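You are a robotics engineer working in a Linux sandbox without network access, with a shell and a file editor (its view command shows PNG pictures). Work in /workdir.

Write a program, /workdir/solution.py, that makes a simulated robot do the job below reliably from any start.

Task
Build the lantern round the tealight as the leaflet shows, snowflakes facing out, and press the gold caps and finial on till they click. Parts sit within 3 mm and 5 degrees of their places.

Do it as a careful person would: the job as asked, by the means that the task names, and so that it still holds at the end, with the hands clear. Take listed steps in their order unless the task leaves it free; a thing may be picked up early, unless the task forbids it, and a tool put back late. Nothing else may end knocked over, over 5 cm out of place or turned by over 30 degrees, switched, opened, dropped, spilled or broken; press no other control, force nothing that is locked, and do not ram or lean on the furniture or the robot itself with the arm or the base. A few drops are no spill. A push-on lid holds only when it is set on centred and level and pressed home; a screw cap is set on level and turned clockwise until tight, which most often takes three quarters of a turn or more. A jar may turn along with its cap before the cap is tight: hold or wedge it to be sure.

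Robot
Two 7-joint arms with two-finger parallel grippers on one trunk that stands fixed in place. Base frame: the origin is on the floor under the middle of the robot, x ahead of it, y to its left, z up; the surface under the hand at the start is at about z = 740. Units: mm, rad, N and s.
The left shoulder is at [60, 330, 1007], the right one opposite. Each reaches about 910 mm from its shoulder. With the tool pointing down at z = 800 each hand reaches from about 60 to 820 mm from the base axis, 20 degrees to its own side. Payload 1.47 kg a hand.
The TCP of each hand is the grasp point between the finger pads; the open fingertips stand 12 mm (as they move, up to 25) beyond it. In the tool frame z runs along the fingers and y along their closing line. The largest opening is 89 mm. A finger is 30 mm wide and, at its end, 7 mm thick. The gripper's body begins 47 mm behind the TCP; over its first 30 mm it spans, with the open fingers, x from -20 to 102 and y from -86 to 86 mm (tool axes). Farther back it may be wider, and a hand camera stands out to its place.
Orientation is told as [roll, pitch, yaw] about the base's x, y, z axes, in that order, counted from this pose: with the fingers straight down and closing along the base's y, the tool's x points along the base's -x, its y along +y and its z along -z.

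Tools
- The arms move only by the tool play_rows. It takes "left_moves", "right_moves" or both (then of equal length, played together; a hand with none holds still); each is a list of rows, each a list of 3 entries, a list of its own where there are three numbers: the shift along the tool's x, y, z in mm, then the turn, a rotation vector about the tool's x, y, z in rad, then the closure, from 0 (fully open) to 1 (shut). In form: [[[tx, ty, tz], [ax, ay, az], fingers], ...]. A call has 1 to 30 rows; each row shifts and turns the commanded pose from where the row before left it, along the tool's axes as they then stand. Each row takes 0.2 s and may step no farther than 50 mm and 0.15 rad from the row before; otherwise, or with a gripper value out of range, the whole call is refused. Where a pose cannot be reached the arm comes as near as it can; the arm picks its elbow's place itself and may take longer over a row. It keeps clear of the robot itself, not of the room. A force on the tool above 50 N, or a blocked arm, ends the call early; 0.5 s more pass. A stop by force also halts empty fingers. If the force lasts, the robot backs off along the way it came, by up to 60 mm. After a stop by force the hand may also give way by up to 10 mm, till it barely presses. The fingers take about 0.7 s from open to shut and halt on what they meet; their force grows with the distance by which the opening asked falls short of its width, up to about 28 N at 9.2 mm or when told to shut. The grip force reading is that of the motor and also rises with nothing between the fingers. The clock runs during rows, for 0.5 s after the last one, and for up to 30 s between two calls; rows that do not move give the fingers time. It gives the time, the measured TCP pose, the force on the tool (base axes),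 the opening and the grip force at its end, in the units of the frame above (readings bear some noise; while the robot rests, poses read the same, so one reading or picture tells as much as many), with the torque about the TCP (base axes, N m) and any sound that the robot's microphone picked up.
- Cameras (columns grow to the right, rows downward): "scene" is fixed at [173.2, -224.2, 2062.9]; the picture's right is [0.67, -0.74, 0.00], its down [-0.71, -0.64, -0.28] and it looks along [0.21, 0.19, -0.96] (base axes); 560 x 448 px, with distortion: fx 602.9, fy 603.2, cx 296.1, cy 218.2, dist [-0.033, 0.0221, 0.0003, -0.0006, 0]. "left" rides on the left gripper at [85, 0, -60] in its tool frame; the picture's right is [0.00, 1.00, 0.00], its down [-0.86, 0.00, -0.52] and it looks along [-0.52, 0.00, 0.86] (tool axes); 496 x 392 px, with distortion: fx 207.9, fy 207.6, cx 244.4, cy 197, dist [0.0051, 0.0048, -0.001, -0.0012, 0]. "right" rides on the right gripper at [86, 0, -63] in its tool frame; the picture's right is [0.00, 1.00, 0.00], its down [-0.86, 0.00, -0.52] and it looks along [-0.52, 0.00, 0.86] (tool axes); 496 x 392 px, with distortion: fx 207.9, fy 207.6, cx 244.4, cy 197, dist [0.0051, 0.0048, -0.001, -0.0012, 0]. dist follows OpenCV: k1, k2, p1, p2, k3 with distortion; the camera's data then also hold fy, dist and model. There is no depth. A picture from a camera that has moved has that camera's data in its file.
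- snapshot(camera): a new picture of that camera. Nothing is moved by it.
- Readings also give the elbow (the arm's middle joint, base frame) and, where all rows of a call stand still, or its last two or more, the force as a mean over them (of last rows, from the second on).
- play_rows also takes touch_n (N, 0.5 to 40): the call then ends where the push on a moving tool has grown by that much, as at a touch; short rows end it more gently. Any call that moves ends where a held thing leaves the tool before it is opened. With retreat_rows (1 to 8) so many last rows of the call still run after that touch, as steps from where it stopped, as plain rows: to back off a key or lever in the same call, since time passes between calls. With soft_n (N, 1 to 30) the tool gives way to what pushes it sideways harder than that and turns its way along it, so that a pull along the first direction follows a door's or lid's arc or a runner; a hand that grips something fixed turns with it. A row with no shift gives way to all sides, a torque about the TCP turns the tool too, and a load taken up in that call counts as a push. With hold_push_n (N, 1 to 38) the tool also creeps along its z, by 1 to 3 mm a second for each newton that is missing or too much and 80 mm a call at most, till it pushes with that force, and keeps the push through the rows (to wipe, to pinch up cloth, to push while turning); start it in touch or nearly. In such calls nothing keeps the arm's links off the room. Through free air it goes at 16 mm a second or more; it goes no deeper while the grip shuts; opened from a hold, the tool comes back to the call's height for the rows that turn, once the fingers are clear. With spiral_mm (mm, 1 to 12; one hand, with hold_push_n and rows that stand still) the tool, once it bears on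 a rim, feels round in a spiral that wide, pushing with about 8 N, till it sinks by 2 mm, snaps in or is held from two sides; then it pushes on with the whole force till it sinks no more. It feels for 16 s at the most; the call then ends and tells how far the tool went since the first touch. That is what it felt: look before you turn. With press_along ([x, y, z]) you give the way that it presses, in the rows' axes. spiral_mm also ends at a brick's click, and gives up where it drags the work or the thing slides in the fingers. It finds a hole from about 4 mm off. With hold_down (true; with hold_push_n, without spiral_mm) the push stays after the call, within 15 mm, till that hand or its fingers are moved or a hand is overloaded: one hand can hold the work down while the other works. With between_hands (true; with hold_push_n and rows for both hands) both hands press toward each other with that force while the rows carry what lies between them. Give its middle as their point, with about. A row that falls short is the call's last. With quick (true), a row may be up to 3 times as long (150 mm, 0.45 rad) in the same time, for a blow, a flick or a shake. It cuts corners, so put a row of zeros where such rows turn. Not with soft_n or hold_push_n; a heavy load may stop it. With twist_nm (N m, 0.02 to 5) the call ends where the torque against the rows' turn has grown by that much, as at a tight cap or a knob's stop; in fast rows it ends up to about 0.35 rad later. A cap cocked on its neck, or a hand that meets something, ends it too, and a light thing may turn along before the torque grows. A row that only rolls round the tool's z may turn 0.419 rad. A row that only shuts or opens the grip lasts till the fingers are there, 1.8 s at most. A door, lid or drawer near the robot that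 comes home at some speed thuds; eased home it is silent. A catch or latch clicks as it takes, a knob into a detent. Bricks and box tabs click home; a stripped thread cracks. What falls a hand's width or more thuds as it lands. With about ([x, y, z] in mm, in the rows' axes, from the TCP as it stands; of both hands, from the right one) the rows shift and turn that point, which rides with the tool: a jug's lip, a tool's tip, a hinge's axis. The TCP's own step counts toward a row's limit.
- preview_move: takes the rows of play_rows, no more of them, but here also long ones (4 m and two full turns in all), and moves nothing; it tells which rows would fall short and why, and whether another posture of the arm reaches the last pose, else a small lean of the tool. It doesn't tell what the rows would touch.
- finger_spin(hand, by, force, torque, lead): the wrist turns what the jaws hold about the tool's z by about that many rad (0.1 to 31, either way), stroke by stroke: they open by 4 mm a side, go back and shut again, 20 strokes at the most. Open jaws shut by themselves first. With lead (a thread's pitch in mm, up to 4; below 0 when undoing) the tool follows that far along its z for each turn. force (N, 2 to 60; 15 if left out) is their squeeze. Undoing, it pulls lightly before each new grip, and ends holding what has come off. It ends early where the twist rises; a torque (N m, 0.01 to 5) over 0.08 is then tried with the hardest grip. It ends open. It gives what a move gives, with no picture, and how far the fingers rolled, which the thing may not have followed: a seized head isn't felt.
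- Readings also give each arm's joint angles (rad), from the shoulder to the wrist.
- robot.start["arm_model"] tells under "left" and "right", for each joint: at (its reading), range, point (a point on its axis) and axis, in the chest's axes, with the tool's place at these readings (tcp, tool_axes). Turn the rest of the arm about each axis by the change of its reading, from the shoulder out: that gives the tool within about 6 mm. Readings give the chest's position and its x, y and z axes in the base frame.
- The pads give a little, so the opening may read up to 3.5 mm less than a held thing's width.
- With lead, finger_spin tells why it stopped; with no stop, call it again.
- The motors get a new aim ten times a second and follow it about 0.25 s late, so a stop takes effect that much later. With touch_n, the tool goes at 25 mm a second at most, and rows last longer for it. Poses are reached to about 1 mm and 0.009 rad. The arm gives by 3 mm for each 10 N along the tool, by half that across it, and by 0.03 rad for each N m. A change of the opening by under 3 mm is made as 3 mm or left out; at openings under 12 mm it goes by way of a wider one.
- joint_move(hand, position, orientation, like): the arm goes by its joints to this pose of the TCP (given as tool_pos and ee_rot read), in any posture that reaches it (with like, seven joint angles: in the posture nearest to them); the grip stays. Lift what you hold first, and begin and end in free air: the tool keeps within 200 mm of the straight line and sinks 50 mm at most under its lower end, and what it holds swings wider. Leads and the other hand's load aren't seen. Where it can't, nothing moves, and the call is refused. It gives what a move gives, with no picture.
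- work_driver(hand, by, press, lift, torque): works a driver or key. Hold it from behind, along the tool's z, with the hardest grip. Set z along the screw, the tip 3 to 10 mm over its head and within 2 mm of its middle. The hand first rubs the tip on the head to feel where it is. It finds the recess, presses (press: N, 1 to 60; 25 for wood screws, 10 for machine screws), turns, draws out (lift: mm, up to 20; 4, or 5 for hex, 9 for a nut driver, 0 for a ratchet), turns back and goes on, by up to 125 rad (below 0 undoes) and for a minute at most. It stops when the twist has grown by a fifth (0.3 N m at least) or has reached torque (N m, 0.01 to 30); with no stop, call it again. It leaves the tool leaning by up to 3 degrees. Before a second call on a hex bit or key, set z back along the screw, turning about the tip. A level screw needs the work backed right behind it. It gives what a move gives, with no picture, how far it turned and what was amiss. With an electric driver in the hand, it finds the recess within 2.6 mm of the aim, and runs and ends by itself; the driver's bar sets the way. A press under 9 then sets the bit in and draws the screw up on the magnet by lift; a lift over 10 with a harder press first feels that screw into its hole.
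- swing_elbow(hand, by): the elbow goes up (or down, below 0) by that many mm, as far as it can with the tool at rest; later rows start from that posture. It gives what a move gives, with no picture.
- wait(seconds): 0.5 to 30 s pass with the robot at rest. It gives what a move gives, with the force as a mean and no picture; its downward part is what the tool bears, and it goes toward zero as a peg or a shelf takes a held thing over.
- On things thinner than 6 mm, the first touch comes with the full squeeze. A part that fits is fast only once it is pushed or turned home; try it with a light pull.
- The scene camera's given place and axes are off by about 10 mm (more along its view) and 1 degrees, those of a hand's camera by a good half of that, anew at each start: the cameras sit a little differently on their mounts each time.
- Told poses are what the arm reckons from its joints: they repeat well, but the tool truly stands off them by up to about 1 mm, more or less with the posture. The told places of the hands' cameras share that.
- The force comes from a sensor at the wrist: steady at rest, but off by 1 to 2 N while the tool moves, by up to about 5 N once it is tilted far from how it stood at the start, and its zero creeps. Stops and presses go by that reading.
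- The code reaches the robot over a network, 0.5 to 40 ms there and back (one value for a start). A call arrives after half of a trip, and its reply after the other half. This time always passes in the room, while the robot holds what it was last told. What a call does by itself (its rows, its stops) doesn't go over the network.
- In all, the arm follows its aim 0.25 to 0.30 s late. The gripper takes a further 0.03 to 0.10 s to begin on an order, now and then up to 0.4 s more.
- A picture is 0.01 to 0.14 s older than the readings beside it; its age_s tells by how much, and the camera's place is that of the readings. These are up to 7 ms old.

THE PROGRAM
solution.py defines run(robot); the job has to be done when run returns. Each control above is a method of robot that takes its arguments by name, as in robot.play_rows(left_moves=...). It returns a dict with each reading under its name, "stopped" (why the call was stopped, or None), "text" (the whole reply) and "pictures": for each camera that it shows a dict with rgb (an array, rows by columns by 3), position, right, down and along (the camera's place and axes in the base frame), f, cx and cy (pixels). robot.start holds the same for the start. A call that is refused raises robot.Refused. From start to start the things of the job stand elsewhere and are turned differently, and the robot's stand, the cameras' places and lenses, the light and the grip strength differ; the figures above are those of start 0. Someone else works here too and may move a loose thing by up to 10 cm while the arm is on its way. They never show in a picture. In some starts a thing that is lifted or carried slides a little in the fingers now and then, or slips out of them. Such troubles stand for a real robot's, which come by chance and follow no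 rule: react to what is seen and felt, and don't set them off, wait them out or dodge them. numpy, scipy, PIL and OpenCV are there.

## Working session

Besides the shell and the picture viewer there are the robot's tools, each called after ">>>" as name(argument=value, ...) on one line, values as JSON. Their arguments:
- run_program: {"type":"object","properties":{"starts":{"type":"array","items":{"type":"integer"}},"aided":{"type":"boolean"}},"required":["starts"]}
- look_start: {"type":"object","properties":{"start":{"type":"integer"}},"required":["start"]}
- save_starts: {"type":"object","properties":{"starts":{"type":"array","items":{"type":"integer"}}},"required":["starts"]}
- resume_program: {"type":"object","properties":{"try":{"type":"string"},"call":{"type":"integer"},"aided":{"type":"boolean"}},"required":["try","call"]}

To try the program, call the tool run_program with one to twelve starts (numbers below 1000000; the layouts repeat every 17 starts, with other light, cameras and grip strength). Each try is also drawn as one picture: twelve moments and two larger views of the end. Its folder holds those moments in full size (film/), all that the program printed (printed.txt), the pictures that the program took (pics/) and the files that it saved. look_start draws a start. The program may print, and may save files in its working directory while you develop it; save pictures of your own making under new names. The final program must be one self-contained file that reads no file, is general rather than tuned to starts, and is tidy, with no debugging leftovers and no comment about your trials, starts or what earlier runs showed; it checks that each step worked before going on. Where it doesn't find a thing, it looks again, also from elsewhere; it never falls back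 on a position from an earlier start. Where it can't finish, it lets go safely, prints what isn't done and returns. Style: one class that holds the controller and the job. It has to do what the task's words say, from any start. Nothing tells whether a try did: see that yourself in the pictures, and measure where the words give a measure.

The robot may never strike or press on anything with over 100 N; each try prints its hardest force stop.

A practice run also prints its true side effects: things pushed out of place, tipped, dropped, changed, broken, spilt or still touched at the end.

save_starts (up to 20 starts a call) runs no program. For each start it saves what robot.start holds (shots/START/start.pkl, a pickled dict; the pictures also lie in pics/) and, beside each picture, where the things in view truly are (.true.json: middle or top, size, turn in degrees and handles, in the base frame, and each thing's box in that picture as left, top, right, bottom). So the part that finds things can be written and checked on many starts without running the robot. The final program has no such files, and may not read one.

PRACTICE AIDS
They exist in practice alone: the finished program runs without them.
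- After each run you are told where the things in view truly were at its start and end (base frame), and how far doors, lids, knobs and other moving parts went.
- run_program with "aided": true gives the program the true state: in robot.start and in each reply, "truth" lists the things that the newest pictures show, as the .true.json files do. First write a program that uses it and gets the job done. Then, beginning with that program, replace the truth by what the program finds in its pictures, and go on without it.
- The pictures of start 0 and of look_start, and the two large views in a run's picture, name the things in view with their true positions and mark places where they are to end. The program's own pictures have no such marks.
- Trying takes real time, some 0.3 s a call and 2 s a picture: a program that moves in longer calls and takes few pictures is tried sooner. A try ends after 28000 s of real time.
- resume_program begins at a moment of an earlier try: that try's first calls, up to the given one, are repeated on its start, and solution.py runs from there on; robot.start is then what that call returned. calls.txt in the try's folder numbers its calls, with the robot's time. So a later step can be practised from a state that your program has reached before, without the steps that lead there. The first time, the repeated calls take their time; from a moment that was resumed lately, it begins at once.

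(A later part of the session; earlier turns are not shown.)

```bash
cd /workdir && cat src/00_head.py src/10_geometry.py src/30_arm.py src/40_shapes.py
```

```text
"""Builds the snowflake lantern round its tealight with two arms.

Lengths are in mm, angles in rad and forces in N. A pose is a 4 x 4 matrix, and
so is a box: its columns are its three half edges and its middle.
"""
from contextlib import suppress
from itertools import product
from types import SimpleNamespace as Record

import cv2
import numpy as np
from numpy.linalg import inv, norm
from scipy.ndimage import gaussian_filter, gaussian_filter1d
from scipy.sparse.csgraph import dijkstra
from scipy.spatial import ConvexHull
from scipy.spatial.transform import Rotation

TABLE_HEIGHT = 740.0
MAT_THICKNESS = 8.0
MAT_HALF = (170.0, 340.0)
LEAFLET_LEAN = 0.52
FAR = 690.0                                 # a base beyond this has its far wall barely in reach
WIDEST = 88.8                               # opening of a gripper
SPARE = 14.0                                # how much wider than a part the fingers come in
BACK = 50.0                                 # how far they come in along a straight line
LIFT = 30.0                                 # how far a part is first lifted straight up
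HOVER = 18.0                                # how far over its entry a part is looked at
CELL = 2.5                                  # grid of the colour maps
HIDDEN, OTHER, BLUE, WOOD, GOLD, GREEN, GREY, LIGHT = range(8)
EYE = np.eye(4)
DOWN = np.diag([-1.0, 1.0, -1.0, 1.0])      # the tool at roll, pitch and yaw of zero


class Trouble(Exception):
    """A step did not work out."""


# ---------------------------------------------------------------- geometry

def pose(place=(0, 0, 0), turn=(0, 0, 0)):
    """Poses from places and rotation vectors."""
    place, turn = np.broadcast_arrays(np.asarray(place, float), np.asarray(turn, float))
    result = np.tile(EYE, place.shape[:-1] + (1, 1))
    turns = Rotation.from_rotvec(turn.reshape(-1, 3).copy()).as_matrix()
    result[..., :3, :3] = turns.reshape(place.shape + (3,))
    result[..., :3, 3] = place
    return result


def up(height):
    return pose(np.multiply.outer(height, (0, 0, 1)))


def yawed(angle):
    return pose(turn=np.multiply.outer(angle, (0, 0, 1)))


def pitched(angle):
    return pose(turn=np.multiply.outer(angle, (0, 1, 0)))


def round_about(count):
    """That many even turns about z."""
    return yawed(np.arange(count) * 2 * np.pi / count)


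def turn_of(frame):
    """The rotation vectors of poses."""
    turns = Rotation.from_matrix(frame[..., :3, :3].reshape(-1, 3, 3))
    return turns.as_rotvec().reshape(frame.shape[:-2] + (3,))


def apply(frame, points):
    return points @ frame[:3, :3].T + frame[:3, 3]


def unit(vectors):
    return vectors / np.maximum(norm(vectors, axis=-1, keepdims=True), 1e-9)


def apart(first, second):
    """Distance and angle between poses."""
    step = inv(first) @ second
    return norm(step[..., :3, 3], axis=-1), norm(turn_of(step), axis=-1)


def between(first, second, count):
    """Poses in that many even steps from the first (left out) to the second."""
    step = inv(first) @ second
    shares = np.arange(1, count + 1)[:, None] / count
    return first @ pose(shares * step[:3, 3], shares * turn_of(step))


def box(x, y, z, margin=0.0):
    """A box from its span along each axis; a lone number is half a span about zero."""
    spans = np.array([(-s, s) if np.isscalar(s) else sorted(s) for s in (x, y, z)], float)
    result = np.diag([*((spans[:, 1] - spans[:, 0]) / 2 + margin), 1.0])
    result[:3, 3] = spans.mean(1)
    return result


def grown(boxes, margin):
    result = np.array(boxes, float)
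    result[..., :3, :3] *= 1 + margin / norm(result[..., :3, :3], axis=-2, keepdims=True)
    return result


def beam(start, end, half):
    """Boxes of square section between points."""
    along = (end - start) / 2
    side = unit(np.cross(along, (0.31, 0.93, 0.2)))
    result = np.tile(EYE, along.shape[:-1] + (1, 1))
    columns = half * side, half * unit(np.cross(along, side)), along, start + along
    result[..., :3, :] = np.stack(columns, -1)
    return result


def box_gaps(first, second, enough):
    """Gaps between pairs of boxes along their best separating axes, exact up to what is enough."""
    edges = np.concatenate([first[:, :3, :3], second[:, :3, :3]], 2)
    span = np.concatenate([edges, (first - second)[:, :3, 3:]], 2)

    def widest(axes, pairs):
        lengths = np.sqrt((axes * axes) @ np.ones(3))
        return ((abs(axes @ span[pairs]) @ (-1, -1, -1, -1, -1, -1, 1.0) - 1e-6) / (lengths + 1e-9)).max(1)

    edges = edges.swapaxes(1, 2)
    gaps = widest(edges, slice(None))
    near = np.flatnonzero(gaps < enough)
    crossed = np.cross(edges[near, :3, None], edges[near, None, 3:]).reshape(-1, 9, 3)
    gaps[near] = np.maximum(gaps[near], widest(crossed, near))
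    return gaps


def clearance(moving, fixed, enough=15.0):
    """For each set of moving boxes, its least gap to the fixed ones (or to a set of its own)."""
    result = np.full(len(moving), float(enough))
    fixed = np.broadcast_to(fixed, (len(moving),) + fixed.shape[-3:])
    for at in range(0, len(moving), 200):
        a, b = moving[at:at + 200], fixed[at:at + 200]
        close = True
        for axis in range(3):
            reach_a, reach_b = (abs(boxes[..., axis, :3]).sum(-1) for boxes in (a, b))
            close &= (abs(a[:, :, None, axis, 3] - b[:, None, :, axis, 3])
                      < reach_a[:, :, None] + reach_b[:, None] + enough)
        n, i, j = np.nonzero(close)
        np.minimum.at(result, at + n, box_gaps(a[n, i], b[n, j], enough))
    return result


def lowest(boxes):
    """The height of the lowest corner in each set of boxes."""
    return (boxes[..., 2, 3] - abs(boxes[..., 2, :3]).sum(-1)).min(-1)


def within(points, boxes):
    """Which points lie in any of the boxes."""
    return np.any([(abs(apply(inv(block), points)) < 1).all(-1) for block in boxes], 0)


def box_planes(boxes):
    """The outward face planes of boxes."""
    rows = inv(boxes)[:, :3]
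    planes = np.concatenate([rows, -rows], 1) - (0, 0, 0, 1)
    return planes / norm(planes[..., :3], axis=-1, keepdims=True)


def blocked(points, eye, solids):
    """Which points lie in or behind any convex solid (given by its planes), seen from the eye."""
    near = solids[..., :3] @ points.T + solids[..., 3:] + 0.15
    far = (solids[..., :3] @ eye + solids[..., 3])[..., None] + 0.15
    crossing = near / np.where(abs(near - far) < 1e-9, 1e-9, near - far)
    enter = np.where(near > 0, np.where(far > 0, 2, crossing), 0).max(1)
    leave = np.where((near <= 0) & (far > 0), crossing, 1).min(1)
    return (enter < leave).any(0)


# ---------------------------------------------------------------- arm and gripper

def fingertip(opening):
    """How far the fingertips stand beyond the TCP; they swing on links 55 mm long."""
    return np.sqrt(55.0 ** 2 - (opening / 2 - 8.9) ** 2) - 30.0


def finger_boxes(opening):
    tip, half = fingertip(opening), opening / 2
    knuckle_y = np.interp(opening, (0, 18, 38, WIDEST), (52, 60, 68, 86))
    knuckle_z = np.interp(opening, (0, 18, 38, WIDEST), (-40, -42, -48, -68))
    boxes = [box(8, knuckle_y, (-80, knuckle_z + 10), 2)]
    for side in (-1, 1):
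        pad = side * half, side * (half + 7)
        boxes += [box(15, pad, (tip - 39, tip - 2)),
                  box(13, pad, (tip - 39, tip)),
                  box(11, (side * half, side * (half + 13)), (tip - 40, tip - 10)),
                  box(15, (side * half, side * (half + 19)), (-50, tip - 36)),
                  box(8, (side * half, side * (knuckle_y + half + 19) / 2),
                      (-60, (knuckle_z + tip - 20) / 2))]
    return np.array(boxes)


def hand_boxes(opening):
    """Fingers, body, camera and wrist in the tool frame, the larger pieces with a margin."""
    body = [box((-27, 33), 55, (-80, -47), 3), box((-33, 35), 55, (-120, -80), 3),
            box((-39, 38), 55, (-165, -120), 5), box((-59, -30), 19, (-123, -79), 5),
            box((68, 113), 22, (-103, -55), 7), box((30, 105), 16, (-135, -85), 7),
            box(45, 45, (-295, -165), 8)]
    return np.concatenate([finger_boxes(opening), body])


def make_arm(model, start):
    """An arm's joints as twists in the base frame."""
    chest = pose(start["chest position"])
    chest[:3, :3] = np.transpose(start["chest axes"])
    points = apply(chest, np.array(model["point"], float))
    axes = unit(np.array(model["axis"], float) @ chest[:3, :3].T)
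    twists = np.zeros((7, 4, 4))
    twists[:, :3, :3] = np.cross(axes[:, None], -np.eye(3))
    twists[:, :3, 3] = np.cross(points, axes)
    tool = pose(model["tcp"], Rotation.from_matrix(np.transpose(model["tool_axes"])).as_rotvec())
    low, high = np.transpose(model["range"])
    return Record(at=np.array(model["at"]), points=points, axes=axes, twists=twists,
                  tool=chest @ tool, low=low, high=high)


def forward(arm, joints):
    """Tool poses, and the joints' points and axes, for rows of joint angles."""
    angle = (joints - arm.at)[..., None, None]
    frames = EYE + np.sin(angle) * arm.twists + (1 - np.cos(angle)) * (arm.twists @ arm.twists)
    for i in range(1, 7):
        frames[:, i] = frames[:, i - 1] @ frames[:, i]
    points = (frames[..., :3, :3] @ arm.points[..., None])[..., 0] + frames[..., :3, 3]
    axes = (frames[..., :3, :3] @ arm.axes[..., None])[..., 0]
    return frames[:, 6] @ arm.tool, points, axes


def postures(arm, tools):
    """Joint angles with the elbow on top for tool poses, and how awkward each posture is."""
    bent = np.array([[0.0, 0.1, 0.0, 1.5, 0.0, 1.3, 0.0]])
    joints = np.repeat(bent, len(tools), 0)
    wrist = tools[:, :3, 3] - 247 * tools[:, :3, 2] - arm.points[0]
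    seed = forward(arm, bent)[0][0, :3, 3] - arm.points[0]
    bearing = np.arctan2(wrist[:, 1], wrist[:, 0]) - np.arctan2(seed[1], seed[0])
    joints[:, 0] = np.angle(np.exp(1j * bearing)) * arm.axes[0, 2]
    free, low = [0, 1, 3, 4, 5], np.maximum(arm.low + 0.1, (-9, -9, -9, 0.46, -9, -9, -9))
    missed = np.full(len(tools), np.inf)
    busy = np.flatnonzero(norm(wrist, axis=1) < 740)
    for _ in range(30):
        now, points, axes = forward(arm, joints[busy])
        goal, along = tools[busy], now[:, None, :3, 2]
        error = np.c_[(goal - now)[:, :3, 3], 250 * (goal - now)[:, :3, 2]]
        slope = np.concatenate([np.cross(axes, now[:, None, :3, 3] - points),
                                250 * np.cross(axes, along)], 2)[:, free]
        missed[busy] = norm(error, axis=1)
        normal = slope @ slope.swapaxes(1, 2) + np.eye(5) * (4 + 20 * missed[busy, None, None])
        step = np.linalg.solve(normal, slope @ error[..., None])[..., 0]
        joints[busy[:, None], free] += np.clip(step, -0.5, 0.5)
        joints = np.clip(joints, low, arm.high - 0.1)
        busy = busy[missed[busy] > 0.02]
    rest = inv(forward(arm, joints)[0]) @ tools
    joints[:, 6] = np.arctan2(rest[:, 1, 0], rest[:, 0, 0]) * (arm.axes[6] @ arm.tool[:3, 2])
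    strain = (np.maximum(0, 0.9 - joints[:, 3]) * 5 + np.maximum(0, 0.7 - joints[:, 5]) * 4
              + np.maximum(0, abs(joints[:, 6]) - 2.0) * 2
              + np.maximum(0, abs(joints[:, 4]) - 1.2) + np.maximum(0, joints[:, 3] - 2.6) * 4)
    fine = (missed < 0.3) & (joints[:, 5] > 0.25) & (abs(joints[:, 6]) < arm.high[6] - 0.35)
    return joints, np.where(fine, strain, np.inf)


def arm_boxes(arm, joints, carried):
    """Boxes of the links and of what the wrist carries, for rows of joint angles."""
    tools, points, _ = forward(arm, joints)
    elbow, wrist = points[:, 3], points[:, 5]
    links = [beam(points[:, 1], elbow, 65), beam(elbow, wrist + 45 * unit(wrist - elbow), 58)]
    return np.concatenate([tools[:, None] @ carried, np.stack(links, 1)], 1)


# ---------------------------------------------------------------- the parts

def lathe(profile, sides=24, at=(0, 0)):
    """Corners of a round solid, or with four sides a square one, from (half width, z) pairs."""
    angles = (np.arange(sides) + 0.5) * 2 * np.pi / sides
    ring = np.c_[np.cos(angles), np.sin(angles)] / np.cos(np.pi / sides) ** (1 if sides == 4 else 0.7)
    return np.array([(*(half * spoke + at), z) for half, z in profile for spoke in ring])


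def corners(block):
    return apply(block, np.array(list(product((-1.0, 1.0), repeat=3))))


def make_shape(solids, marks=(), spacing=4.0):
    """Points along the edges of convex solids, and along loops drawn on faces that look up."""
    edges, planes = [], []
    for points in solids:
        hull = ConvexHull(points)
        planes.append(np.unique(hull.equations.round(5), axis=0))
        for face, (ends, neighbours) in enumerate(zip(hull.simplices, hull.neighbors)):
            for corner, other in enumerate(neighbours):
                normals = hull.equations[[face, other], :3]
                if face < other and normals[0] @ normals[1] < 0.9999:
                    edges.append((*points[np.delete(ends, corner)], normals))
    for loop in marks:
        edges += [(a, b, np.array([(0, 0, 1.0), (0, 0, -1.0)]))
                  for a, b in zip(loop, np.roll(loop, 1, 0))]
    samples = []
    for a, b, normals in edges:
        count = max(1, round(norm(b - a) / spacing))
        samples += [(a + (b - a) * (i + 0.5) / count, unit(b - a), *normals) for i in range(count)]
    samples = np.array(samples)
    return Record(points=samples[:, 0], along=samples[:, 1], normals=samples[:, 2:], planes=planes,
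                  crease=(samples[:, 2] * samples[:, 3]).sum(1) < 0.75)


def make_grasps(width, spots, tilts, depths, sideways=(0,), flips=(0,), extra=0.0, frame=EYE):
    """Tool poses in a part's frame that pinch a spot along y (the part's, or that of a frame in it).

    The tool leans by a tilt (degrees) from straight down; the spot lies a depth behind the
    fingertips and so far sideways on the pads.
    """
    grasps = []
    for spot, tilt, depth, side, flip in product(spots, tilts, depths, sideways, flips):
        tool = (frame @ pose(spot) @ pitched(np.radians(tilt)) @ DOWN
                @ yawed(flip * np.pi) @ pose((-side, 0, depth - fingertip(width))))
        cost = extra + abs(tilt) / 30 + abs(side) / 8 + abs(spot[0]) / 30 + (max(depths) - depth) ** 1.5 / 5
        grasps.append(Record(tool=tool, width=width, cost=cost))
    return grasps


def endwise(length, depths):
    """Grasps of a round part by its two ends."""
    return make_grasps(length, [(0, 0, 0)], [0], depths, [0] + both(5, 10), (0, 1), 2,
                       up(length / 2) @ pose(turn=(np.pi / 2, 0, 0)))


def edgewise():
    """Grasps of a flat-lying panel by its long edges, from either face."""
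    return [grasp for side, height in product(both(np.pi / 2), (50, 72))
            for grasp in make_grasps(80, [(0, 0, 0)], [0], [-1.5], (0,), (0, 1), 6 + abs(height - 50) / 10,
                                     up(height) @ pose(turn=(side, 0, 0)) @ yawed(np.pi / 2))]


def withdrawn(kind, tools, distance):
    """Tool poses that far out on the way to a part: straight above a small one, else back along the fingers."""
    return up(distance) @ tools if kind.radius < 30 else tools @ up(-distance)


def probes(colours, inside, outside=(), turns=1):
    """Points that show one of the colours if a part is there, and points that should not."""
    result = []
    for points, weight in ((inside, 1.0), (outside, -0.8)):
        points = [apply(turn, np.array(point, float)) for point in points for turn in round_about(turns)]
        result += [(colours, point, weight / len(points)) for point in points]
    return result


def lying(middle, height, tilt=90, headings=12):
    """Poses of a part on its side, with a point of its axis that high over the origin."""
    return up(height) @ round_about(headings) @ pitched(np.radians(tilt)) @ up(-middle)


def both(*sizes):
    return [sign * size for size in sizes for sign in (1, -1)]


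def make_kinds():
    """The kit. A part's frame has its origin in the middle of its foot and z up.

    entry: how far above its seat a part first meets what guides it; play: how far it may
    be off to the side there.
    """
    rods = list(product((46, -46), repeat=2))
    flips, anyhow = pitched([0, np.pi]), pose(turn=Rotation.create_group("I").as_rotvec())
    rib = np.vstack([lathe([(3.75, 0), (3.75, 92)], 4, (5.25, 5.25)), lathe([(3, 100)], 4, (6, 6))])
    face, beside = (list(product((-32, 0, 32), y, (24, 48, 80))) for y in ([0], [-14, 14]))
    mat = Record(name="mat", shape=make_shape([corners(box(*MAT_HALF, (0, MAT_THICKNESS)))], [], 15),
                 boxes=[box(*MAT_HALF, (0, MAT_THICKNESS))])
    base = Record(
        name="base", colours=[WOOD], symmetry=round_about(4), rests=round_about(36)[:9],
        probes=probes([WOOD], [(54, 54, 16), (54, 0, 16), (34, 0, 16), (8, 8, 16)],
                      [(72, y, 16) for y in (-45, 0, 45)], 4),
        shape=make_shape([lathe([(61.5, 0), (61.5, 16)], 4)],
                         [lathe([(20, 22)]), lathe([(24, 22)])], 6),
        rods=make_shape([lathe([(2.5, 16), (2.5, 128), (1.3, 132)], 4, at) for at in rods], [], 4),
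        boxes=[box(62, 62, (0, 16)), box(24, 24, (16, 22))]
        + [pose((x, y, 0)) @ box(2.5, 2.5, (16, 132)) for x, y in rods],
        grasps=make_grasps(5, [(x, 46, 112) for x in both(46)], [0] + both(15), [14], flips=(0, 1)))
    tealight = Record(
        name="tealight", colours=[LIGHT], symmetry=round_about(24), entry=6, play=0.9, seen=0.5, rests=EYE[None],
        probes=probes([LIGHT], [(13, 0, 16)], [(29, 0, 16)], 8) + probes([GOLD, WOOD], [(0, 0, 24)]),
        shape=make_shape([lathe([(19, 0), (19, 16)], 48)]),
        boxes=[box(19, 19, (0, 16)), box(4, 4, (16, 34))], lookalikes=flips,
        grasps=make_grasps(38, [(0, 0, 12.5)], [0] + both(8, 16), [4.5, 3], [0] + both(6))
        + make_grasps(38, [(0, 0, 9)], both(30, 45, 60, 90, 120, 150) + [180], [7, 4], [0] + both(8), extra=3))
    post = Record(
        name="post", colours=[GREY, LIGHT], symmetry=round_about(4), entry=116, play=1.5, seen=0.65, rests=round_about(12)[:3],
        probes=probes([GREY], [(5, 5, z) for z in (16, 48, 80)], [(20, 0, z) for z in (16, 48, 80)], 4),
        shape=make_shape([apply(turn, rib) for turn in round_about(4)] + [corners(box(4.5, 4.5, (0, 100)))],
                         [lathe([(2.9, 100)], 4)], 4),
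        boxes=[box(9, 9, (0, 100))], stand=[box(2.5, 2.5, (0, 20))],
        lookalikes=(round_about(16)[:4, None] @ flips).reshape(-1, 4, 4),
        grasps=make_grasps(18, [(0, 0, 86)], [0] + both(15, 30, 45), [14])
        + make_grasps(18, [(0, 0, 80)], both(60, 75, 90), [12, 6])
        + make_grasps(18, [(0, 0, z) for z in (12, 30, 55, 88)], both(45, 70, 90, 110, 135), [6], extra=2))
    panel = Record(
        name="panel", colours=[GREEN, GREY, LIGHT], symmetry=up([0, 100]) @ flips, entry=100, play=1.5, seen=0.6, rests=round_about(36)[:18],
        probes=probes([GREEN, GREY], face, beside) + probes([GREEN], face, beside),
        shape=make_shape([corners(box(40, 1, (0, 100)))], [], 5),
        boxes=[box(40, 1, (0, 100))], stand=[box(30, 9.5, (0, 15))], lookalikes=pitched([0, np.pi / 2]), face=np.array(face, float),
        grasps=make_grasps(2, [(x, 0, 88) for x in [0] + both(14, 28)],
                           [0] + both(12, 24, 36, 48, 60, 75), [12], flips=(0, 1))
        + make_grasps(2, [(28, 0, z) for z in (12, 50, 88)], (60, 90, 120), [12], flips=(0, 1)) + edgewise())
    frame = Record(
        name="crown frame", colours=[WOOD], symmetry=np.concatenate([round_about(4), up(6) @ flips[1] @ round_about(4)]), entry=16, play=1.8, seen=0.65, rests=up(8) @ round_about(36)[:9],
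        probes=probes([WOOD], [(52, y, 6) for y in (-30, 0, 30)] + [(54, 54, 6), (39, 0, 6)],
                      [(20, 20, 6), (20, 0, 6), (68, 40, 6), (68, -40, 6)], 4),
        shape=make_shape([lathe([(59, 0), (59, 6)], 4)],
                         [lathe([(33, 6)], 4)] + [lathe([(3.3, 6)], 4, at) for at in rods], 6),
        boxes=round_about(4) @ box(59, (33, 59), (0, 6)), stand=round_about(4) @ box(50, (42, 50), (-8, 0)),
        lookalikes=round_about(24)[:6],
        grasps=make_grasps(26, [(0, 46, 3)], [0] + both(10), [8, 2.2, 1.2], flips=(0, 1)))
    cap = Record(
        name="cap", colours=[GOLD], symmetry=round_about(24), entry=10, play=2, seen=0.6,
        rests=[EYE, up(16) @ pitched(np.pi), *lying(8, 8)],
        probes=probes([GOLD], [(3, 0, 4)], [(22, 0, 4)], 8),
        shape=make_shape([lathe([(8, 0), (8, 10), (5.4, 16)])], [lathe([(3.7, 0)], 12)], 2.5),
        boxes=[box(8, 8, (0, 16))], lookalikes=anyhow,
        grasps=make_grasps(16, [(0, 0, 8)], [0] + both(7, 15, 23, 30), [5.5, 3.5, 1.5], [0] + both(3, 5, 7, 9, 11))
        + make_grasps(16, [(0, 0, 8)], both(45, 60, 75, 90, 105, 120, 150) + [180], [5.5, 4, 1.5], [0] + both(5, 10))
        + make_grasps(16, [(0, 0, 10)], [0] + both(7), [1], [0] + both(5, 10), extra=8) + endwise(16, [5.5, 3, 1.5]),
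        presses=make_grasps(0, [(0, 0, 16)], [0], [0]) + make_grasps(0, [(0, 0, 16)], [10, 20, 30], [0], [-11])
        + make_grasps(0, [(0, 0, 16)], [-10, -20, -30], [0], [11]))
    roof = Record(
        name="roof", colours=[GREEN], symmetry=round_about(4), entry=6, play=2, seen=0.55, rests=round_about(24)[:6],
        probes=probes([GREEN], [(31, 31, 8), (25, 0, 16), (5, 0, 40)],
                      [(46, 20, 8), (46, -20, 8), (32, 0, 40)], 4),
        shape=make_shape([lathe([(37, 6), (37, 8.5), (12, 30)], 4), lathe([(11, 30), (11, 46)]),
                          lathe([(30.5, 0), (32.5, 6)], 4)]),
        boxes=[box(37, 37, (0, 12)), box(28, 28, (12, 20)), box(18, 18, (20, 28)),
               box(11, 11, (28, 46)), box(2.5, 2.5, (46, 53))], lookalikes=anyhow,
        grasps=make_grasps(22, [(0, 0, 39)], [0] + both(10, 20), [7, 4.5], [0] + both(6))
        + make_grasps(22, [(0, 0, 42)], both(45, 70), [5], [0] + both(8), extra=3)
        + make_grasps(74, [(0, 0, 7)], both(60, 90, 125) + [180], [9], extra=5))
    finial = Record(
        name="finial", colours=[GOLD], symmetry=round_about(24), entry=7, play=1.5, seen=0.5,
        rests=[EYE, *lying(11, 9.9), *lying(11, 9.5, 108)],
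        shape=make_shape([lathe([(9.8, 0), (10.1, 9), (9.2, 15), (1.9, 28)])], [], 2.5),
        boxes=[box(10, 10, (0, 16)), box(6, 6, (16, 28))], lookalikes=anyhow,
        grasps=make_grasps(20, [(0, 0, 9)], [0] + both(15, 30, 45, 60, 70, 80, 90, 100, 110, 125), [7, 5, 2.5],
                           [0] + both(5, 9)) + endwise(28, [5.5, 3.5]),
        presses=make_grasps(0, [(0, 0, 28)], [0] + both(6, 12, 18, 25), [0]))
    kinds = mat, base, tealight, post, panel, frame, cap, roof, finial
    for kind in kinds:
        kind.boxes = np.array(kind.boxes)
        kind.middle = (kind.shape.points.min(0) + kind.shape.points.max(0)) / 2
        kind.radius = norm(kind.shape.points - kind.middle, axis=1).max()
    for kind in kinds[1:]:
        kind.grasps = [grasp for grasp in kind.grasps if clearance(
            (grasp.tool @ hand_boxes(grasp.width + 3))[None], kind.boxes, 1)[0] > 0.5]
        kind.tools = np.array([grasp.tool for grasp in kind.grasps])
        kind.costs = np.array([grasp.cost for grasp in kind.grasps])
        kind.widths = np.array([grasp.width for grasp in kind.grasps])
    return kinds


MAT, BASE, TEALIGHT, POST, PANEL, FRAME, CAP, ROOF, FINIAL = make_kinds()

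# The leaflet's steps: a kind of part and its seats in the base's frame.
STEPS = [(TEALIGHT, [up(16)]),
         (POST, round_about(4) @ pose((46, 46, 16))),
         (PANEL, round_about(4) @ pose((0, 46, 16))),
         (FRAME, [up(116)]),
         (CAP, round_about(4) @ pose((46, 46, 122))),
         (ROOF, [up(116)]),
         (FINIAL, [up(162)])]
SEATS = {kind.name: seats for kind, seats in STEPS}
PASSABLE = POST, PANEL, ROOF                # large enough to go from hand to hand
```

```bash
cd /workdir && cat src/50_vision.py src/60_control.py
```

```text
# ---------------------------------------------------------------- fitting shapes to pictures

def link(value, shift=0.0, turn=0.0):
    """A pose in a chain, which a fit may change by about that much along and about its axes."""
    sigma = np.r_[np.ones(3) * shift, np.ones(3) * turn]
    return Record(pose=value, prior=value, sigma=sigma, spread=sigma)


def chained(chain):
    result = EYE
    for part in chain:
        result = result @ part.pose
    return result


def project(view, points):
    """Pixels of points given in the camera's frame."""
    x, y = (points[..., i] / np.maximum(points[..., 2], 1.0) for i in (0, 1))
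    k1, k2, p1, p2, k3 = view.distortion
    r2 = np.minimum(x * x + y * y, 4.0)
    gain = 1 + r2 * (k1 + r2 * (k2 + r2 * k3))
    bent = (x * gain + 2 * p1 * x * y + p2 * (r2 + 2 * x * x),
            y * gain + 2 * p2 * x * y + p1 * (r2 + 2 * y * y))
    return np.stack(bent, -1) * view.focal + view.centre


def in_picture(view, pixels, rim=4):
    return ((pixels > rim) & (pixels < np.array(view.image.shape[1::-1]) - 1 - rim)).all(-1)


def sample(image, pixels):
    """An image's values at pixels, which come as rows by columns by two."""
    return cv2.remap(image, pixels.astype(np.float32), None, cv2.INTER_CUBIC,
                     borderMode=cv2.BORDER_REPLICATE)


def outline(view, shape, placed, covers):
    """The edge points of a shape that the view shows; covers are boxes in the camera's frame."""
    eye = inv(placed)[:3, 3]
    facing = (shape.normals * (eye - shape.points)[:, None]).sum(-1) > 0
    shown = np.flatnonzero((facing[:, 0] != facing[:, 1]) | (facing.all(1) & shape.crease))
    for planes in shape.planes:
        shown = shown[~blocked(shape.points[shown], eye, planes[None])]
    points = apply(placed, shape.points[shown])
    keep = (points[:, 2] > 20) & in_picture(view, project(view, points))
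    return shown[keep & ~blocked(points, np.zeros(3), box_planes(covers))]


def nearest_edges(view, pixels, normals, reach):
    """For each pixel, the offset along its normal to a clear edge, and that edge's contrast."""
    steps = np.arange(-reach - 2, reach + 2.01, 0.5)
    line = pixels[:, None] + steps[:, None] * normals[:, None]
    tangent = (normals[:, ::-1] * (1, -1))[:, None]
    profile = sum(sample(view.image, line + k * tangent) for k in (-1, 0, 1)).clip(0) / 3
    slopes = gaussian_filter1d(profile, 1.2, axis=1, order=1, mode="nearest")
    level = gaussian_filter1d(profile, 2.5, axis=1, mode="nearest")
    slope = norm(slopes, axis=2)
    contrast = norm(slopes / (level + 0.004) ** 0.55, axis=2)[:, 1:-1]
    peak = ((slope[:, 1:-1] >= slope[:, :-2]) & (slope[:, 1:-1] > slope[:, 2:])
            & (abs(steps[1:-1]) <= reach))
    score = peak * contrast * np.exp(-0.5 * (steps[1:-1] / (0.8 * reach)) ** 2)
    rows, best = np.arange(len(pixels)), score.argmax(1)
    a, b, c = (slope[rows, best + k] for k in (0, 1, 2))
    offset = steps[best + 1] + 0.25 * (a - c) / np.minimum(a - 2 * b + c, -1e-9)
    return offset, (peak * contrast)[rows, best]


def edge_equations(sight, free, reach):
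    """Edge offsets of one sight, their weights, and their slopes against the free links."""
    view, shape, placed = sight.view, sight.shape, chained(sight.chain)
    shown = outline(view, shape, placed, sight.covers)
    slopes = np.zeros((len(shown), len(free), 6))
    if not len(shown):
        return np.zeros(0), np.zeros(0), slopes
    points = apply(placed, shape.points[shown])
    pixels = project(view, points)
    ahead = project(view, points + 0.1 * shape.along[shown] @ placed[:3, :3].T)
    normals = unit(ahead - pixels)[:, ::-1] * (1, -1)
    offset, contrast = nearest_edges(view, pixels, normals, reach)
    pull = np.stack([((project(view, points + 0.01 * axis) - pixels) * normals).sum(1) / 0.01
                     for axis in np.eye(3)], 1)
    frame = EYE
    for part in sight.chain:
        frame = frame @ part.pose
        if id(part) in free:
            local = pull @ frame[:3, :3]
            slopes[:, list(free).index(id(part))] = (
                np.c_[local, np.cross(apply(inv(frame), points), local)] * part.sigma)
    return offset, np.clip((contrast - 0.015) / 0.04, 0, 1), slopes


def fit(sights, reaches=(6, 4, 3, 2, 2)):
    """Moves the links of the sights' chains till the shapes' edges lie on the pictures' edges.

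    Each sight is told its support: for each shown edge point, whether an edge is there.
    """
    free = {id(part): part for sight in sights for part in sight.chain if part.sigma.any()}
    for reach in reaches:
        equations = [edge_equations(sight, free, reach) for sight in sights]
        offset, weight, slopes = (np.concatenate(column) for column in zip(*equations))
        slopes = slopes.reshape(len(offset), 6 * len(free))
        moved = np.array([inv(part.prior) @ part.pose for part in free.values()])
        sigma = np.array([part.sigma for part in free.values()])
        moved = (np.c_[moved[:, :3, 3], turn_of(moved)] / np.maximum(sigma, 1e-9)) * (sigma > 0)
        step = np.zeros(slopes.shape[1])
        for scale in reach / np.array([1.5, 2.5, 4, 5, 5]):
            robust = weight / (1 + ((offset - slopes @ step) / scale) ** 2) ** 2 / 0.6 ** 2
            normal = slopes.T @ (slopes * robust[:, None]) + np.eye(len(step))
            step = np.linalg.solve(normal, slopes.T @ (robust * offset) - moved.ravel())
        for part, change in zip(free.values(), step.reshape(-1, 6) * sigma):
            part.pose = part.pose @ pose(change[:3], change[3:])
    for part, spread in zip(free.values(), np.sqrt(np.diag(inv(normal))).reshape(-1, 6) * sigma):
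        part.spread = spread
    for sight, (offset, weight, slopes) in zip(sights, equations):
        miss = offset - slopes.reshape(len(offset), len(step)) @ step
        sight.support = (weight > 0) & (abs(miss) < 0.8)


def world_chain(view, play=0.5):
    """The links from a view's camera to the base frame; the told pose may be a little off."""
    return [view.hand.camera, link(EYE, play, play / 250), link(inv(view.tool))]


def support(sights):
    """The share of the shown edge points at which the pictures have an edge."""
    found = np.concatenate([sight.support for sight in sights])
    return found.sum() / (len(found) + 4)


# ---------------------------------------------------------------- colours

def table_colour(views):
    """The colour of the bright, plain table top in these views."""
    pixels = np.concatenate([view.image[:230:3, ::3].reshape(-1, 3) for view in views])
    logs = np.log(pixels + 1e-3)
    level = logs.mean(1)
    plain = abs(logs - level[:, None]).max(1) < 0.3
    return np.median(pixels[plain & (level > np.percentile(level, 60))], 0)


def colours_of(view):
    """A colour class for each pixel; those behind the robot are hidden."""
    if view.colours is None:
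        red, green, blue = cv2.split(cv2.GaussianBlur(view.image, (0, 0), 0.7) / view.hand.white + 0.004)
        warm, cold = np.log(red / green), np.log(blue / green)
        plain = (abs(warm) < 0.2) & (abs(cold) < 0.2)
        classes = np.select(
            [plain & (green > 0.58), plain, (warm < -0.25) & (cold > 0.28), warm < -0.35,
             (warm > 0.05) & (cold < -0.85), (warm > 0.12) & (cold < -0.25)],
            [LIGHT, GREY, BLUE, GREEN, GOLD, WOOD], OTHER).astype(np.uint8)
        rows, columns = np.mgrid[2:classes.shape[0]:4, 2:classes.shape[1]:4]
        rays = np.c_[(np.c_[columns.ravel(), rows.ravel()] - view.centre) / view.focal, np.ones(rows.size)]
        bodies = box_planes(chained(world_chain(view)) @ view.bodies)
        hidden = blocked(400 * rays, np.zeros(3), bodies).reshape(rows.shape).astype(np.uint8)
        hidden = cv2.resize(cv2.dilate(hidden, None), classes.shape[::-1], interpolation=cv2.INTER_NEAREST)
        view.colours = np.where(hidden, HIDDEN, classes).astype(np.uint8)
    return view.colours


def silhouette(view, boxes):
    """Which pixels of a view these boxes cover."""
    mask = np.zeros(view.image.shape[:2], np.uint8)
    steps = np.array(list(product(np.linspace(-1, 1, 9), repeat=3)))
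    for block in chained(world_chain(view)) @ boxes:
        points = apply(block, steps)
        points = points[points[:, 2] > 10]
        if len(points):
            pixels = (points[:, :2] / points[:, 2:] * view.focal + view.centre).round()
            cv2.fillConvexPoly(mask, cv2.convexHull(np.int32(pixels)), 1)
    return mask > 0


def votes(views, points, doubt=0.5):
    """For each colour class and each of a grid of points, the share of the views that see it there."""
    counts = np.zeros((8,) + points.shape[:2], np.float32)
    for view in views:
        seen = apply(chained(world_chain(view)), points)
        pixels = np.where(seen[..., 2:] > 20, project(view, seen), -9).astype(np.float32)
        classes = cv2.remap(colours_of(view), pixels, None, cv2.INTER_NEAREST, borderValue=HIDDEN)
        counts += classes == np.arange(8)[:, None, None]
    return counts / (counts[1:].sum(0) + doubt)


def overlap(sights, colours):
    """How well a part's silhouettes and the patches of its colours round them cover each other."""
    common = either = 0
    for sight in sights:
        pixels = project(sight.view, apply(chained(sight.chain), sight.shape.points)).clip(-999, 999)
        classes = colours_of(sight.view)
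        inside, coloured = np.zeros(classes.shape, np.uint8), np.isin(np.arange(8), colours)[classes]
        cv2.fillConvexPoly(inside, cv2.convexHull(np.int32(pixels * 16)), 1, shift=4)
        around = cv2.dilate(inside, None, iterations=6) > 0
        common += np.count_nonzero(inside & coloured)
        either += np.count_nonzero(around & (classes != HIDDEN) & ((inside > 0) | coloured))
    return common / (either + 1)


def coverage(views, kind, chance):
    """A function that tells for poses of a part how much of it the views show in its colours, less the rest."""
    faces = np.array([(block[:3, 3] + sign * block[:3, axis], *np.delete(block[:3, :3], axis, 1).T,
                       sign * unit(block[:3, axis])) for block in kind.boxes for axis in range(3) for sign in (1, -1)])
    areas = norm(np.cross(faces[:, 1], faces[:, 2]), axis=1)
    faces = faces[np.searchsorted(areas.cumsum() / areas.sum(), (np.arange(80) + 0.5) / 80)]
    points = faces[:, 0] + (chance.uniform(-1, 1, (80, 2, 1)) * faces[:, 1:3]).sum(1) - kind.middle
    worth = np.select([np.isin(np.arange(8), kind.colours), np.arange(8) == HIDDEN], [1, 0], -1.5).astype(np.float32)
    maps = [cv2.GaussianBlur(worth[colours_of(view)], (0, 0), 1.5) for view in views]

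    def scores(poses):
        total = 0
        for view, values in zip(views, maps):
            placed = (chained(world_chain(view)) @ poses).astype(np.float32)
            turned = placed[:, :3, :3].swapaxes(1, 2)
            seen = points.astype(np.float32) @ turned + placed[:, None, :3, 3]
            facing = np.maximum(0, -(unit(placed[:, None, :3, 3]) @ placed[:, :3, :3] @ faces[:, 3].T)[:, 0])
            pixels = (seen[..., :2] / np.maximum(seen[..., 2:], 1) * view.focal + view.centre).astype(np.float32)
            total += (facing * cv2.remap(values, pixels, None, cv2.INTER_LINEAR)).mean(1)
        return 4 * total / len(views), (poses[:, 2, :3] @ points.T).min(1) + poses[:, 2, 3]

    return scores


class ColourMaps(dict):
    """Colour votes over a level rectangle, worked out for each height that is asked for."""

    def __init__(self, views, middle, half, doubt=0.5):
        self.views, self.doubt = views, doubt
        axes = [np.arange(m - h, m + h, CELL) for m, h in zip(middle, half)]
        self.grid = np.stack(np.meshgrid(*axes, [0.0], indexing="ij"), -1)[:, :, 0]

    def __missing__(self, height):
        self[height] = votes(self.views, self.grid + (0, 0, height), self.doubt)
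        return self[height]

    def patches(self, mask):
        """Area, pose and half sizes of the rectangle round each patch of a mask."""
        found = []
        for contour in cv2.findContours(mask.astype(np.uint8), cv2.RETR_EXTERNAL, cv2.CHAIN_APPROX_NONE)[0]:
            middle, sizes, angle = cv2.minAreaRect(np.float32(self.grid[contour[:, 0, 1], contour[:, 0, 0], :2]))
            quarters = round(angle / 90)
            found.append((cv2.contourArea(contour) * CELL ** 2,
                          pose((*middle, 0)) @ yawed(np.radians(angle - 90 * quarters)),
                          np.roll(sizes, quarters) / 2))
        return sorted(found, key=lambda patch: -patch[0])

    def strays(self, kind, ground, solid, chance):
        """Groups of poses, turned anyhow, in which a part best explains the colours outside the solid boxes."""
        floor = ground(self.grid)
        places = np.concatenate([(self.grid + (0, 0, height))[(self[height][kind.colours].sum(0) > 0.5) & (floor < height)]
                                 for height in floor.min() + np.arange(2, 200, 4)])
        places = places[~within(places, solid)]
        covered = coverage(self.views, kind, chance)

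        def scores(poses):
            share, foot = covered(poses)
            return share - np.maximum(0, ground(poses[:, :3, 3]) - foot - 1) / 10

        if not len(places):
            return []
        poses = pose(chance.choice(places, 30000), Rotation.random(30000, random_state=chance).as_rotvec())
        poses = poses[scores(poses).argsort()[-150:]]
        for spread in np.geomspace(1, 0.08, 18):
            steps = chance.normal(size=(2, len(poses), 20, 3)) * spread * (np.arange(20) > 0)[:, None]
            tried = poses[:, None] @ pose(steps[0] * kind.radius / 6, steps[1] / 4)
            best = scores(tried.reshape(-1, 4, 4)).reshape(-1, 20)
            poses, best = tried[np.arange(len(poses)), best.argmax(1)], best.max(1)
        found = []
        while len(found) < 5 and best.max() > 0.08:
            near = np.flatnonzero(norm(poses[:, :3, 3] - poses[best.argmax(), :3, 3], axis=1) < 25)
            found.append(poses[near[best[near].argsort()[:-9:-1]]] @ pose(-kind.middle))
            best[near] = 0
        return found

    def peaks(self, kind, rests, ground, count, spacing, allowed=True):
        """Where a part's probes agree best with the colours: the three best poses there, and a score."""
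        scores = np.zeros((len(rests),) + self.grid.shape[:2], np.float32)
        for (score, rest), (colours, point, weight) in product(zip(scores, rests), kind.probes):
            x, y, z = apply(rest, point)
            layer = self[4 * round((ground + z) / 4)][colours].sum(0)
            score += weight * cv2.warpAffine(
                layer, np.float32([[1, 0, -y / CELL], [0, 1, -x / CELL]]), layer.shape[::-1])
        scores = gaussian_filter(scores, (0, 1, 1))
        best, found = scores.max(0) * allowed, []
        while len(found) < count and best.max() > 0.1:
            at = np.unravel_index(best.argmax(), best.shape)
            likely = rests[scores[:, at[0], at[1]].argsort()[:-4:-1]]
            found.append((pose(self.grid[at] + (0, 0, ground)) @ likely, best[at]))
            best[norm(self.grid - self.grid[at], axis=2) < spacing] = 0
        return found


class LanternBuilder:
    """The controller and the job."""

    def __init__(self, robot):
        self.robot = robot
        self.state = robot.start
        self.hands = [self.make_hand(name) for name in ("left", "right")]
        self.parts = []
        self.base = None
        self.mat = None
        self.clutter = []
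        self.last_seen = None
        self.clicks = 0
        self.failed_grasps = []
        self.pairs = {}
        self.chance = np.random.default_rng(0)
        self.holders = np.zeros((0, 4, 4))
        self.furnish([box((250, 1000), 700, (TABLE_HEIGHT, TABLE_HEIGHT + 160))])

    def furnish(self, boxes, height=TABLE_HEIGHT):
        """Sets what the arms keep clear of: the table, the robot's stand and these boxes."""
        stand = [pose(hand.arm.points[0]) @ box(90, 90, (-400, -100)) for hand in self.hands]
        self.furniture = np.array([box((150, 1300), 900, (height - 60, height))] + stand + boxes)

    def make_hand(self, name):
        hand = Record(name=name, arm=make_arm(self.state["arm_model"][name], self.state),
                      part=None, hold=None, width=None)
        hand.rest = pose((290, 440 * np.sign(hand.arm.points[0, 1]), 1090)) @ yawed(np.pi) @ DOWN
        hand.parked = arm_boxes(hand.arm, postures(hand.arm, hand.rest[None])[0], hand_boxes(WIDEST))[0]
        hand.aim = self.tool(hand)
        hand.closure = max(0.0, 1 - self.reading(hand, "grip_width") / WIDEST)
        picture = self.state["pictures"][name]
        camera = pose(picture["position"])
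        camera[:3, :3] = Rotation.from_matrix(
            np.transpose([picture[axis] for axis in ("right", "down", "along")])).as_matrix()
        hand.camera = link(inv(camera) @ hand.aim, 8.0, 0.015)
        return hand

    # ------------------------------------------------------------ readings and surroundings

    def reading(self, hand, name):
        return np.array(self.state[f"{hand.name}_{name}"], float)

    def tool(self, hand):
        turn = Rotation.from_euler("xyz", self.reading(hand, "ee_rot")).as_rotvec()
        return pose(self.reading(hand, "tool_pos"), turn) @ DOWN

    def other(self, hand):
        return self.hands[hand is self.hands[0]]

    def carried(self, hand, load=True):
        """Boxes of a hand and of what it holds, in its tool frame."""
        boxes = hand_boxes(float(self.reading(hand, "grip_width")))
        return np.concatenate([boxes, hand.hold @ hand.part.kind.boxes]) if hand.part and load else boxes

    def body(self, hand, load=True):
        """Boxes of an arm as it stands."""
        joints = self.reading(hand, "joint angles")[None]
        return arm_boxes(hand.arm, joints, self.carried(hand, load))[0]

    def things(self, without=(), furniture=True):
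        """Boxes of the furniture and of the parts that no hand holds."""
        left_out = [id(part) for part in (*without, *(hand.part for hand in self.hands))]
        boxes = [part.pose @ part.kind.boxes for part in self.parts if id(part) not in left_out]
        return np.concatenate([self.furniture[:len(self.furniture) * furniture], self.holders] + boxes)

    # ------------------------------------------------------------ moving

    def move(self, hand, path, stride=45.0, **guard):
        """Goes through poses along straight lines; tells whether nothing stopped it.

        Rows are relative, so the hand's aim is kept in step with what the readings tell.
        """
        poses = [hand.aim]
        for goal in path:
            distance, angle = apart(poses[-1], goal)
            poses += list(between(poses[-1], goal, int(max(distance / stride, angle / 0.145)) + 1))
        steps = inv(poses[:-1]) @ poses[1:]
        rows = [[step[:3, 3].tolist(), turn_of(step).tolist(), hand.closure] for step in steps]
        for at in range(0, len(rows), 30):
            self.state = self.robot.play_rows(**{f"{hand.name}_moves": rows[at:at + 30]}, **guard)
            self.clicks += "snap" in str(self.state.get("heard"))
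            if self.state["stopped"]:
                hand.aim = self.tool(hand)
                if "as was asked" in self.state["stopped"]:
                    line = np.concatenate([between(a, b, 12) for a, b in zip(poses, poses[1:])])
                    hand.aim = line[apart(hand.aim, line)[0].argmin()]
                self.check_grip(hand)
                return False
        hand.aim, miss = path[-1], inv(path[-1]) @ self.tool(hand)
        if norm(miss[:3, 3]) < 6 and norm(self.reading(hand, "wrist_force")) < 6:
            trust = min(0.9, 0.45 + norm(steps[:, :3, 3], axis=1).sum() / 200)
            hand.aim = hand.aim @ pose(trust * miss[:3, 3], trust * turn_of(miss))
        self.check_grip(hand)
        return True

    def check_grip(self, hand):
        """Raises Trouble if a part has left the fingers."""
        part = hand.part
        if part and self.reading(hand, "grip_width") < max(0.5 * hand.width, 0.7):
            self.lose(part)
            raise Trouble(f"the {part.kind.name} slipped out of the fingers")

    def set_fingers(self, hand, opening):
        hand.closure = float(np.clip(1 - opening / WIDEST, 0, 1))
        self.move(hand, [hand.aim] * 2)
        return float(self.reading(hand, "grip_width"))

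    def settle(self, hand, goal, point=np.zeros(3), within=0.45):
        """Aims at a pose again till a point of the tool reads where that pose has it."""
        for _ in range(4):
            error = apply(goal, point) - apply(self.tool(hand), point)
            if norm(error * (1, 1, 0.4)) < within:
                break
            self.move(hand, [goal])

    def leg(self, hand, first, second, carried, fixed):
        """Tool poses along a straight line in joint space, if that keeps clear of things."""
        count = int(abs(second - first) @ (700, 600, 500, 600, 300, 350, 130) / 14) + 2
        joints = np.linspace(first, second, count)
        boxes = arm_boxes(hand.arm, joints, carried)
        gaps = clearance(boxes, fixed)
        tools = forward(hand.arm, joints)[0]
        distance, angle = apart(tools[:-1], tools[1:])
        way = np.r_[0, np.cumsum(np.maximum(distance, angle * 300))]
        needed = np.minimum(gaps[0] + 0.1 * way, gaps[-1] + 0.1 * (way[-1] - way)) - 1.0
        if (gaps < np.minimum(needed, 12)).any():
            return None
        marks = np.linspace(0, way[-1], int(way[-1] / 41) + 2)[1:]
        shares = np.interp(marks, way, np.linspace(0, 1, count))[:, None]
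        return list(forward(hand.arm, first + shares * (second - first))[0])

    def way_out(self, hand, tool, carried, fixed):
        """Tool poses along a straight line from a narrow place toward free air."""
        steps, ways = np.arange(0, 150, 10), []
        for line in (up(steps) @ tool, tool @ up(-steps)):
            gaps = clearance(line[:, None] @ carried, fixed, 13)
            passable = np.isfinite(postures(hand.arm, line)[1]) & (gaps > min(gaps[0] - 1, 3))
            last = np.where(np.cumprod(passable), gaps.round(), -np.inf).argmax()
            ways.append((-gaps[last].round(), last, list(line[:last + 1])))
        return min(ways, key=lambda way: way[:2])[2]

    def route(self, hand, goal):
        """Tool poses from here to the goal, with as much room as can be had for a part to slide in the fingers."""
        carried = self.carried(hand)
        for sag in (12, 6) if hand.part else ():
            with suppress(Trouble):
                lower = inv(goal) @ up(-sag) @ goal @ hand.hold @ hand.part.kind.boxes
                return self.find_way(hand, goal, np.concatenate([carried, lower]))
        return self.find_way(hand, goal, carried)

    def find_way(self, hand, goal, carried):
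        """Tool poses from here to the goal, by way of higher and nearer ones where needed."""
        fixed = np.concatenate([self.things(), grown(self.body(self.other(hand)), 10)])
        shoulder = hand.arm.points[0]
        leaving, arriving = (self.way_out(hand, end, carried, fixed) for end in (hand.aim, goal))
        stops = [leaving[-1], arriving[-1]]
        for end in stops[:2]:
            inward = unit((shoulder - end[:3, 3]) * (1, 1, 0))
            stops += [pose(inward * nearer + (0, 0, higher)) @ end for higher, nearer in
                      ((35, 0), (70, 0), (130, 0), (40, 25), (90, 40), (170, 70), (230, 140))]
            stops += [end @ up(-70), up(60) @ end @ up(-90)]
        stops += [pose((380, y * np.sign(shoulder[1]), 1100)) @ yawed(yaw) @ DOWN
                  for y in (100, 350) for yaw in (np.pi - 1.5, np.pi, np.pi + 1.5)]
        joints, strain = postures(hand.arm, np.array(stops))
        now = self.reading(hand, "joint angles")
        if not np.isfinite(strain[1]):
            raise Trouble(f"a pose is out of the {hand.name} arm's reach")
        if apart(forward(hand.arm, joints[:1])[0][0], stops[0])[0] > 1:
            joints[0] = now
        joints[0, 6] += 2 * np.pi * np.round((now[6] - joints[0, 6]) / (2 * np.pi))
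        gaps = clearance(arm_boxes(hand.arm, joints, carried), fixed)
        joints = joints[(np.arange(len(stops)) < 2) | (np.isfinite(strain) & (gaps > 8))]
        lengths = norm((joints[:, None] - joints) * (6, 6, 4, 5, 3, 3, 2), axis=2) + 0.6
        legs = {}
        while True:
            before = dijkstra(lengths, indices=0, return_predecessors=True)[1]
            if before[1] < 0:
                raise Trouble(f"no clear way for the {hand.name} arm")
            path, at = [], 1
            while at:
                pair = before[at], at
                if pair not in legs:
                    legs[pair] = self.leg(hand, joints[pair[0]], joints[at], carried, fixed)
                if legs[pair] is None:
                    lengths[pair] = np.inf
                    break
                path, at = legs[pair] + legs[pair][-1:] + path, pair[0]
            else:
                return leaving[1:] + path[:-1] + arriving[::-1]

    def travel(self, hand, goal):
        """Goes to a pose through free air."""
        for _ in range(3):
            self.raise_elbow(hand)
            try:
                path = self.route(hand, goal)
            except Trouble:
                if not self.park(self.other(hand)):
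                    raise
                path = self.route(hand, goal)
            if not self.move(hand, path + [goal]):
                raise Trouble(f"the {hand.name} arm was stopped: {self.state['stopped']}")
            distance, angle = apart(self.tool(hand), goal)
            if distance < 6 and angle < 0.04:
                return
            hand.aim = self.tool(hand)
        raise Trouble(f"the {hand.name} arm does not get to its pose")

    def raise_elbow(self, hand):
        """Brings the elbow back on top, as the planned postures have it."""
        joints = postures(hand.arm, hand.aim[None])[0]
        sunk = forward(hand.arm, joints)[1][0, 3, 2] - self.reading(hand, "elbow")[2]
        if sunk > 12 and clearance(self.body(hand)[None], self.things())[0] > 10:
            self.state = self.robot.swing_elbow(hand=hand.name, by=float(sunk) + 20)

    def park(self, hand):
        """Takes an empty hand out of the way, after the other if that hems it in; tells whether it had to move."""
        if hand.part or apart(hand.aim, hand.rest)[0] < 10:
            return False
        try:
            path = self.route(hand, hand.rest)
        except Trouble:
            other = self.other(hand)
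            self.move(other, self.route(other, other.rest))
            path = self.route(hand, hand.rest)
        self.move(hand, path)
        return True

    def make_room(self, hand, tools):
        """Parks the other hand if it is near where this one is going to work."""
        tools = np.concatenate([tools, tools @ up(-BACK)])
        boxes = arm_boxes(hand.arm, postures(hand.arm, tools)[0], self.carried(hand))
        if clearance(boxes, self.body(self.other(hand)), 40).min() < 35:
            self.park(self.other(hand))
```

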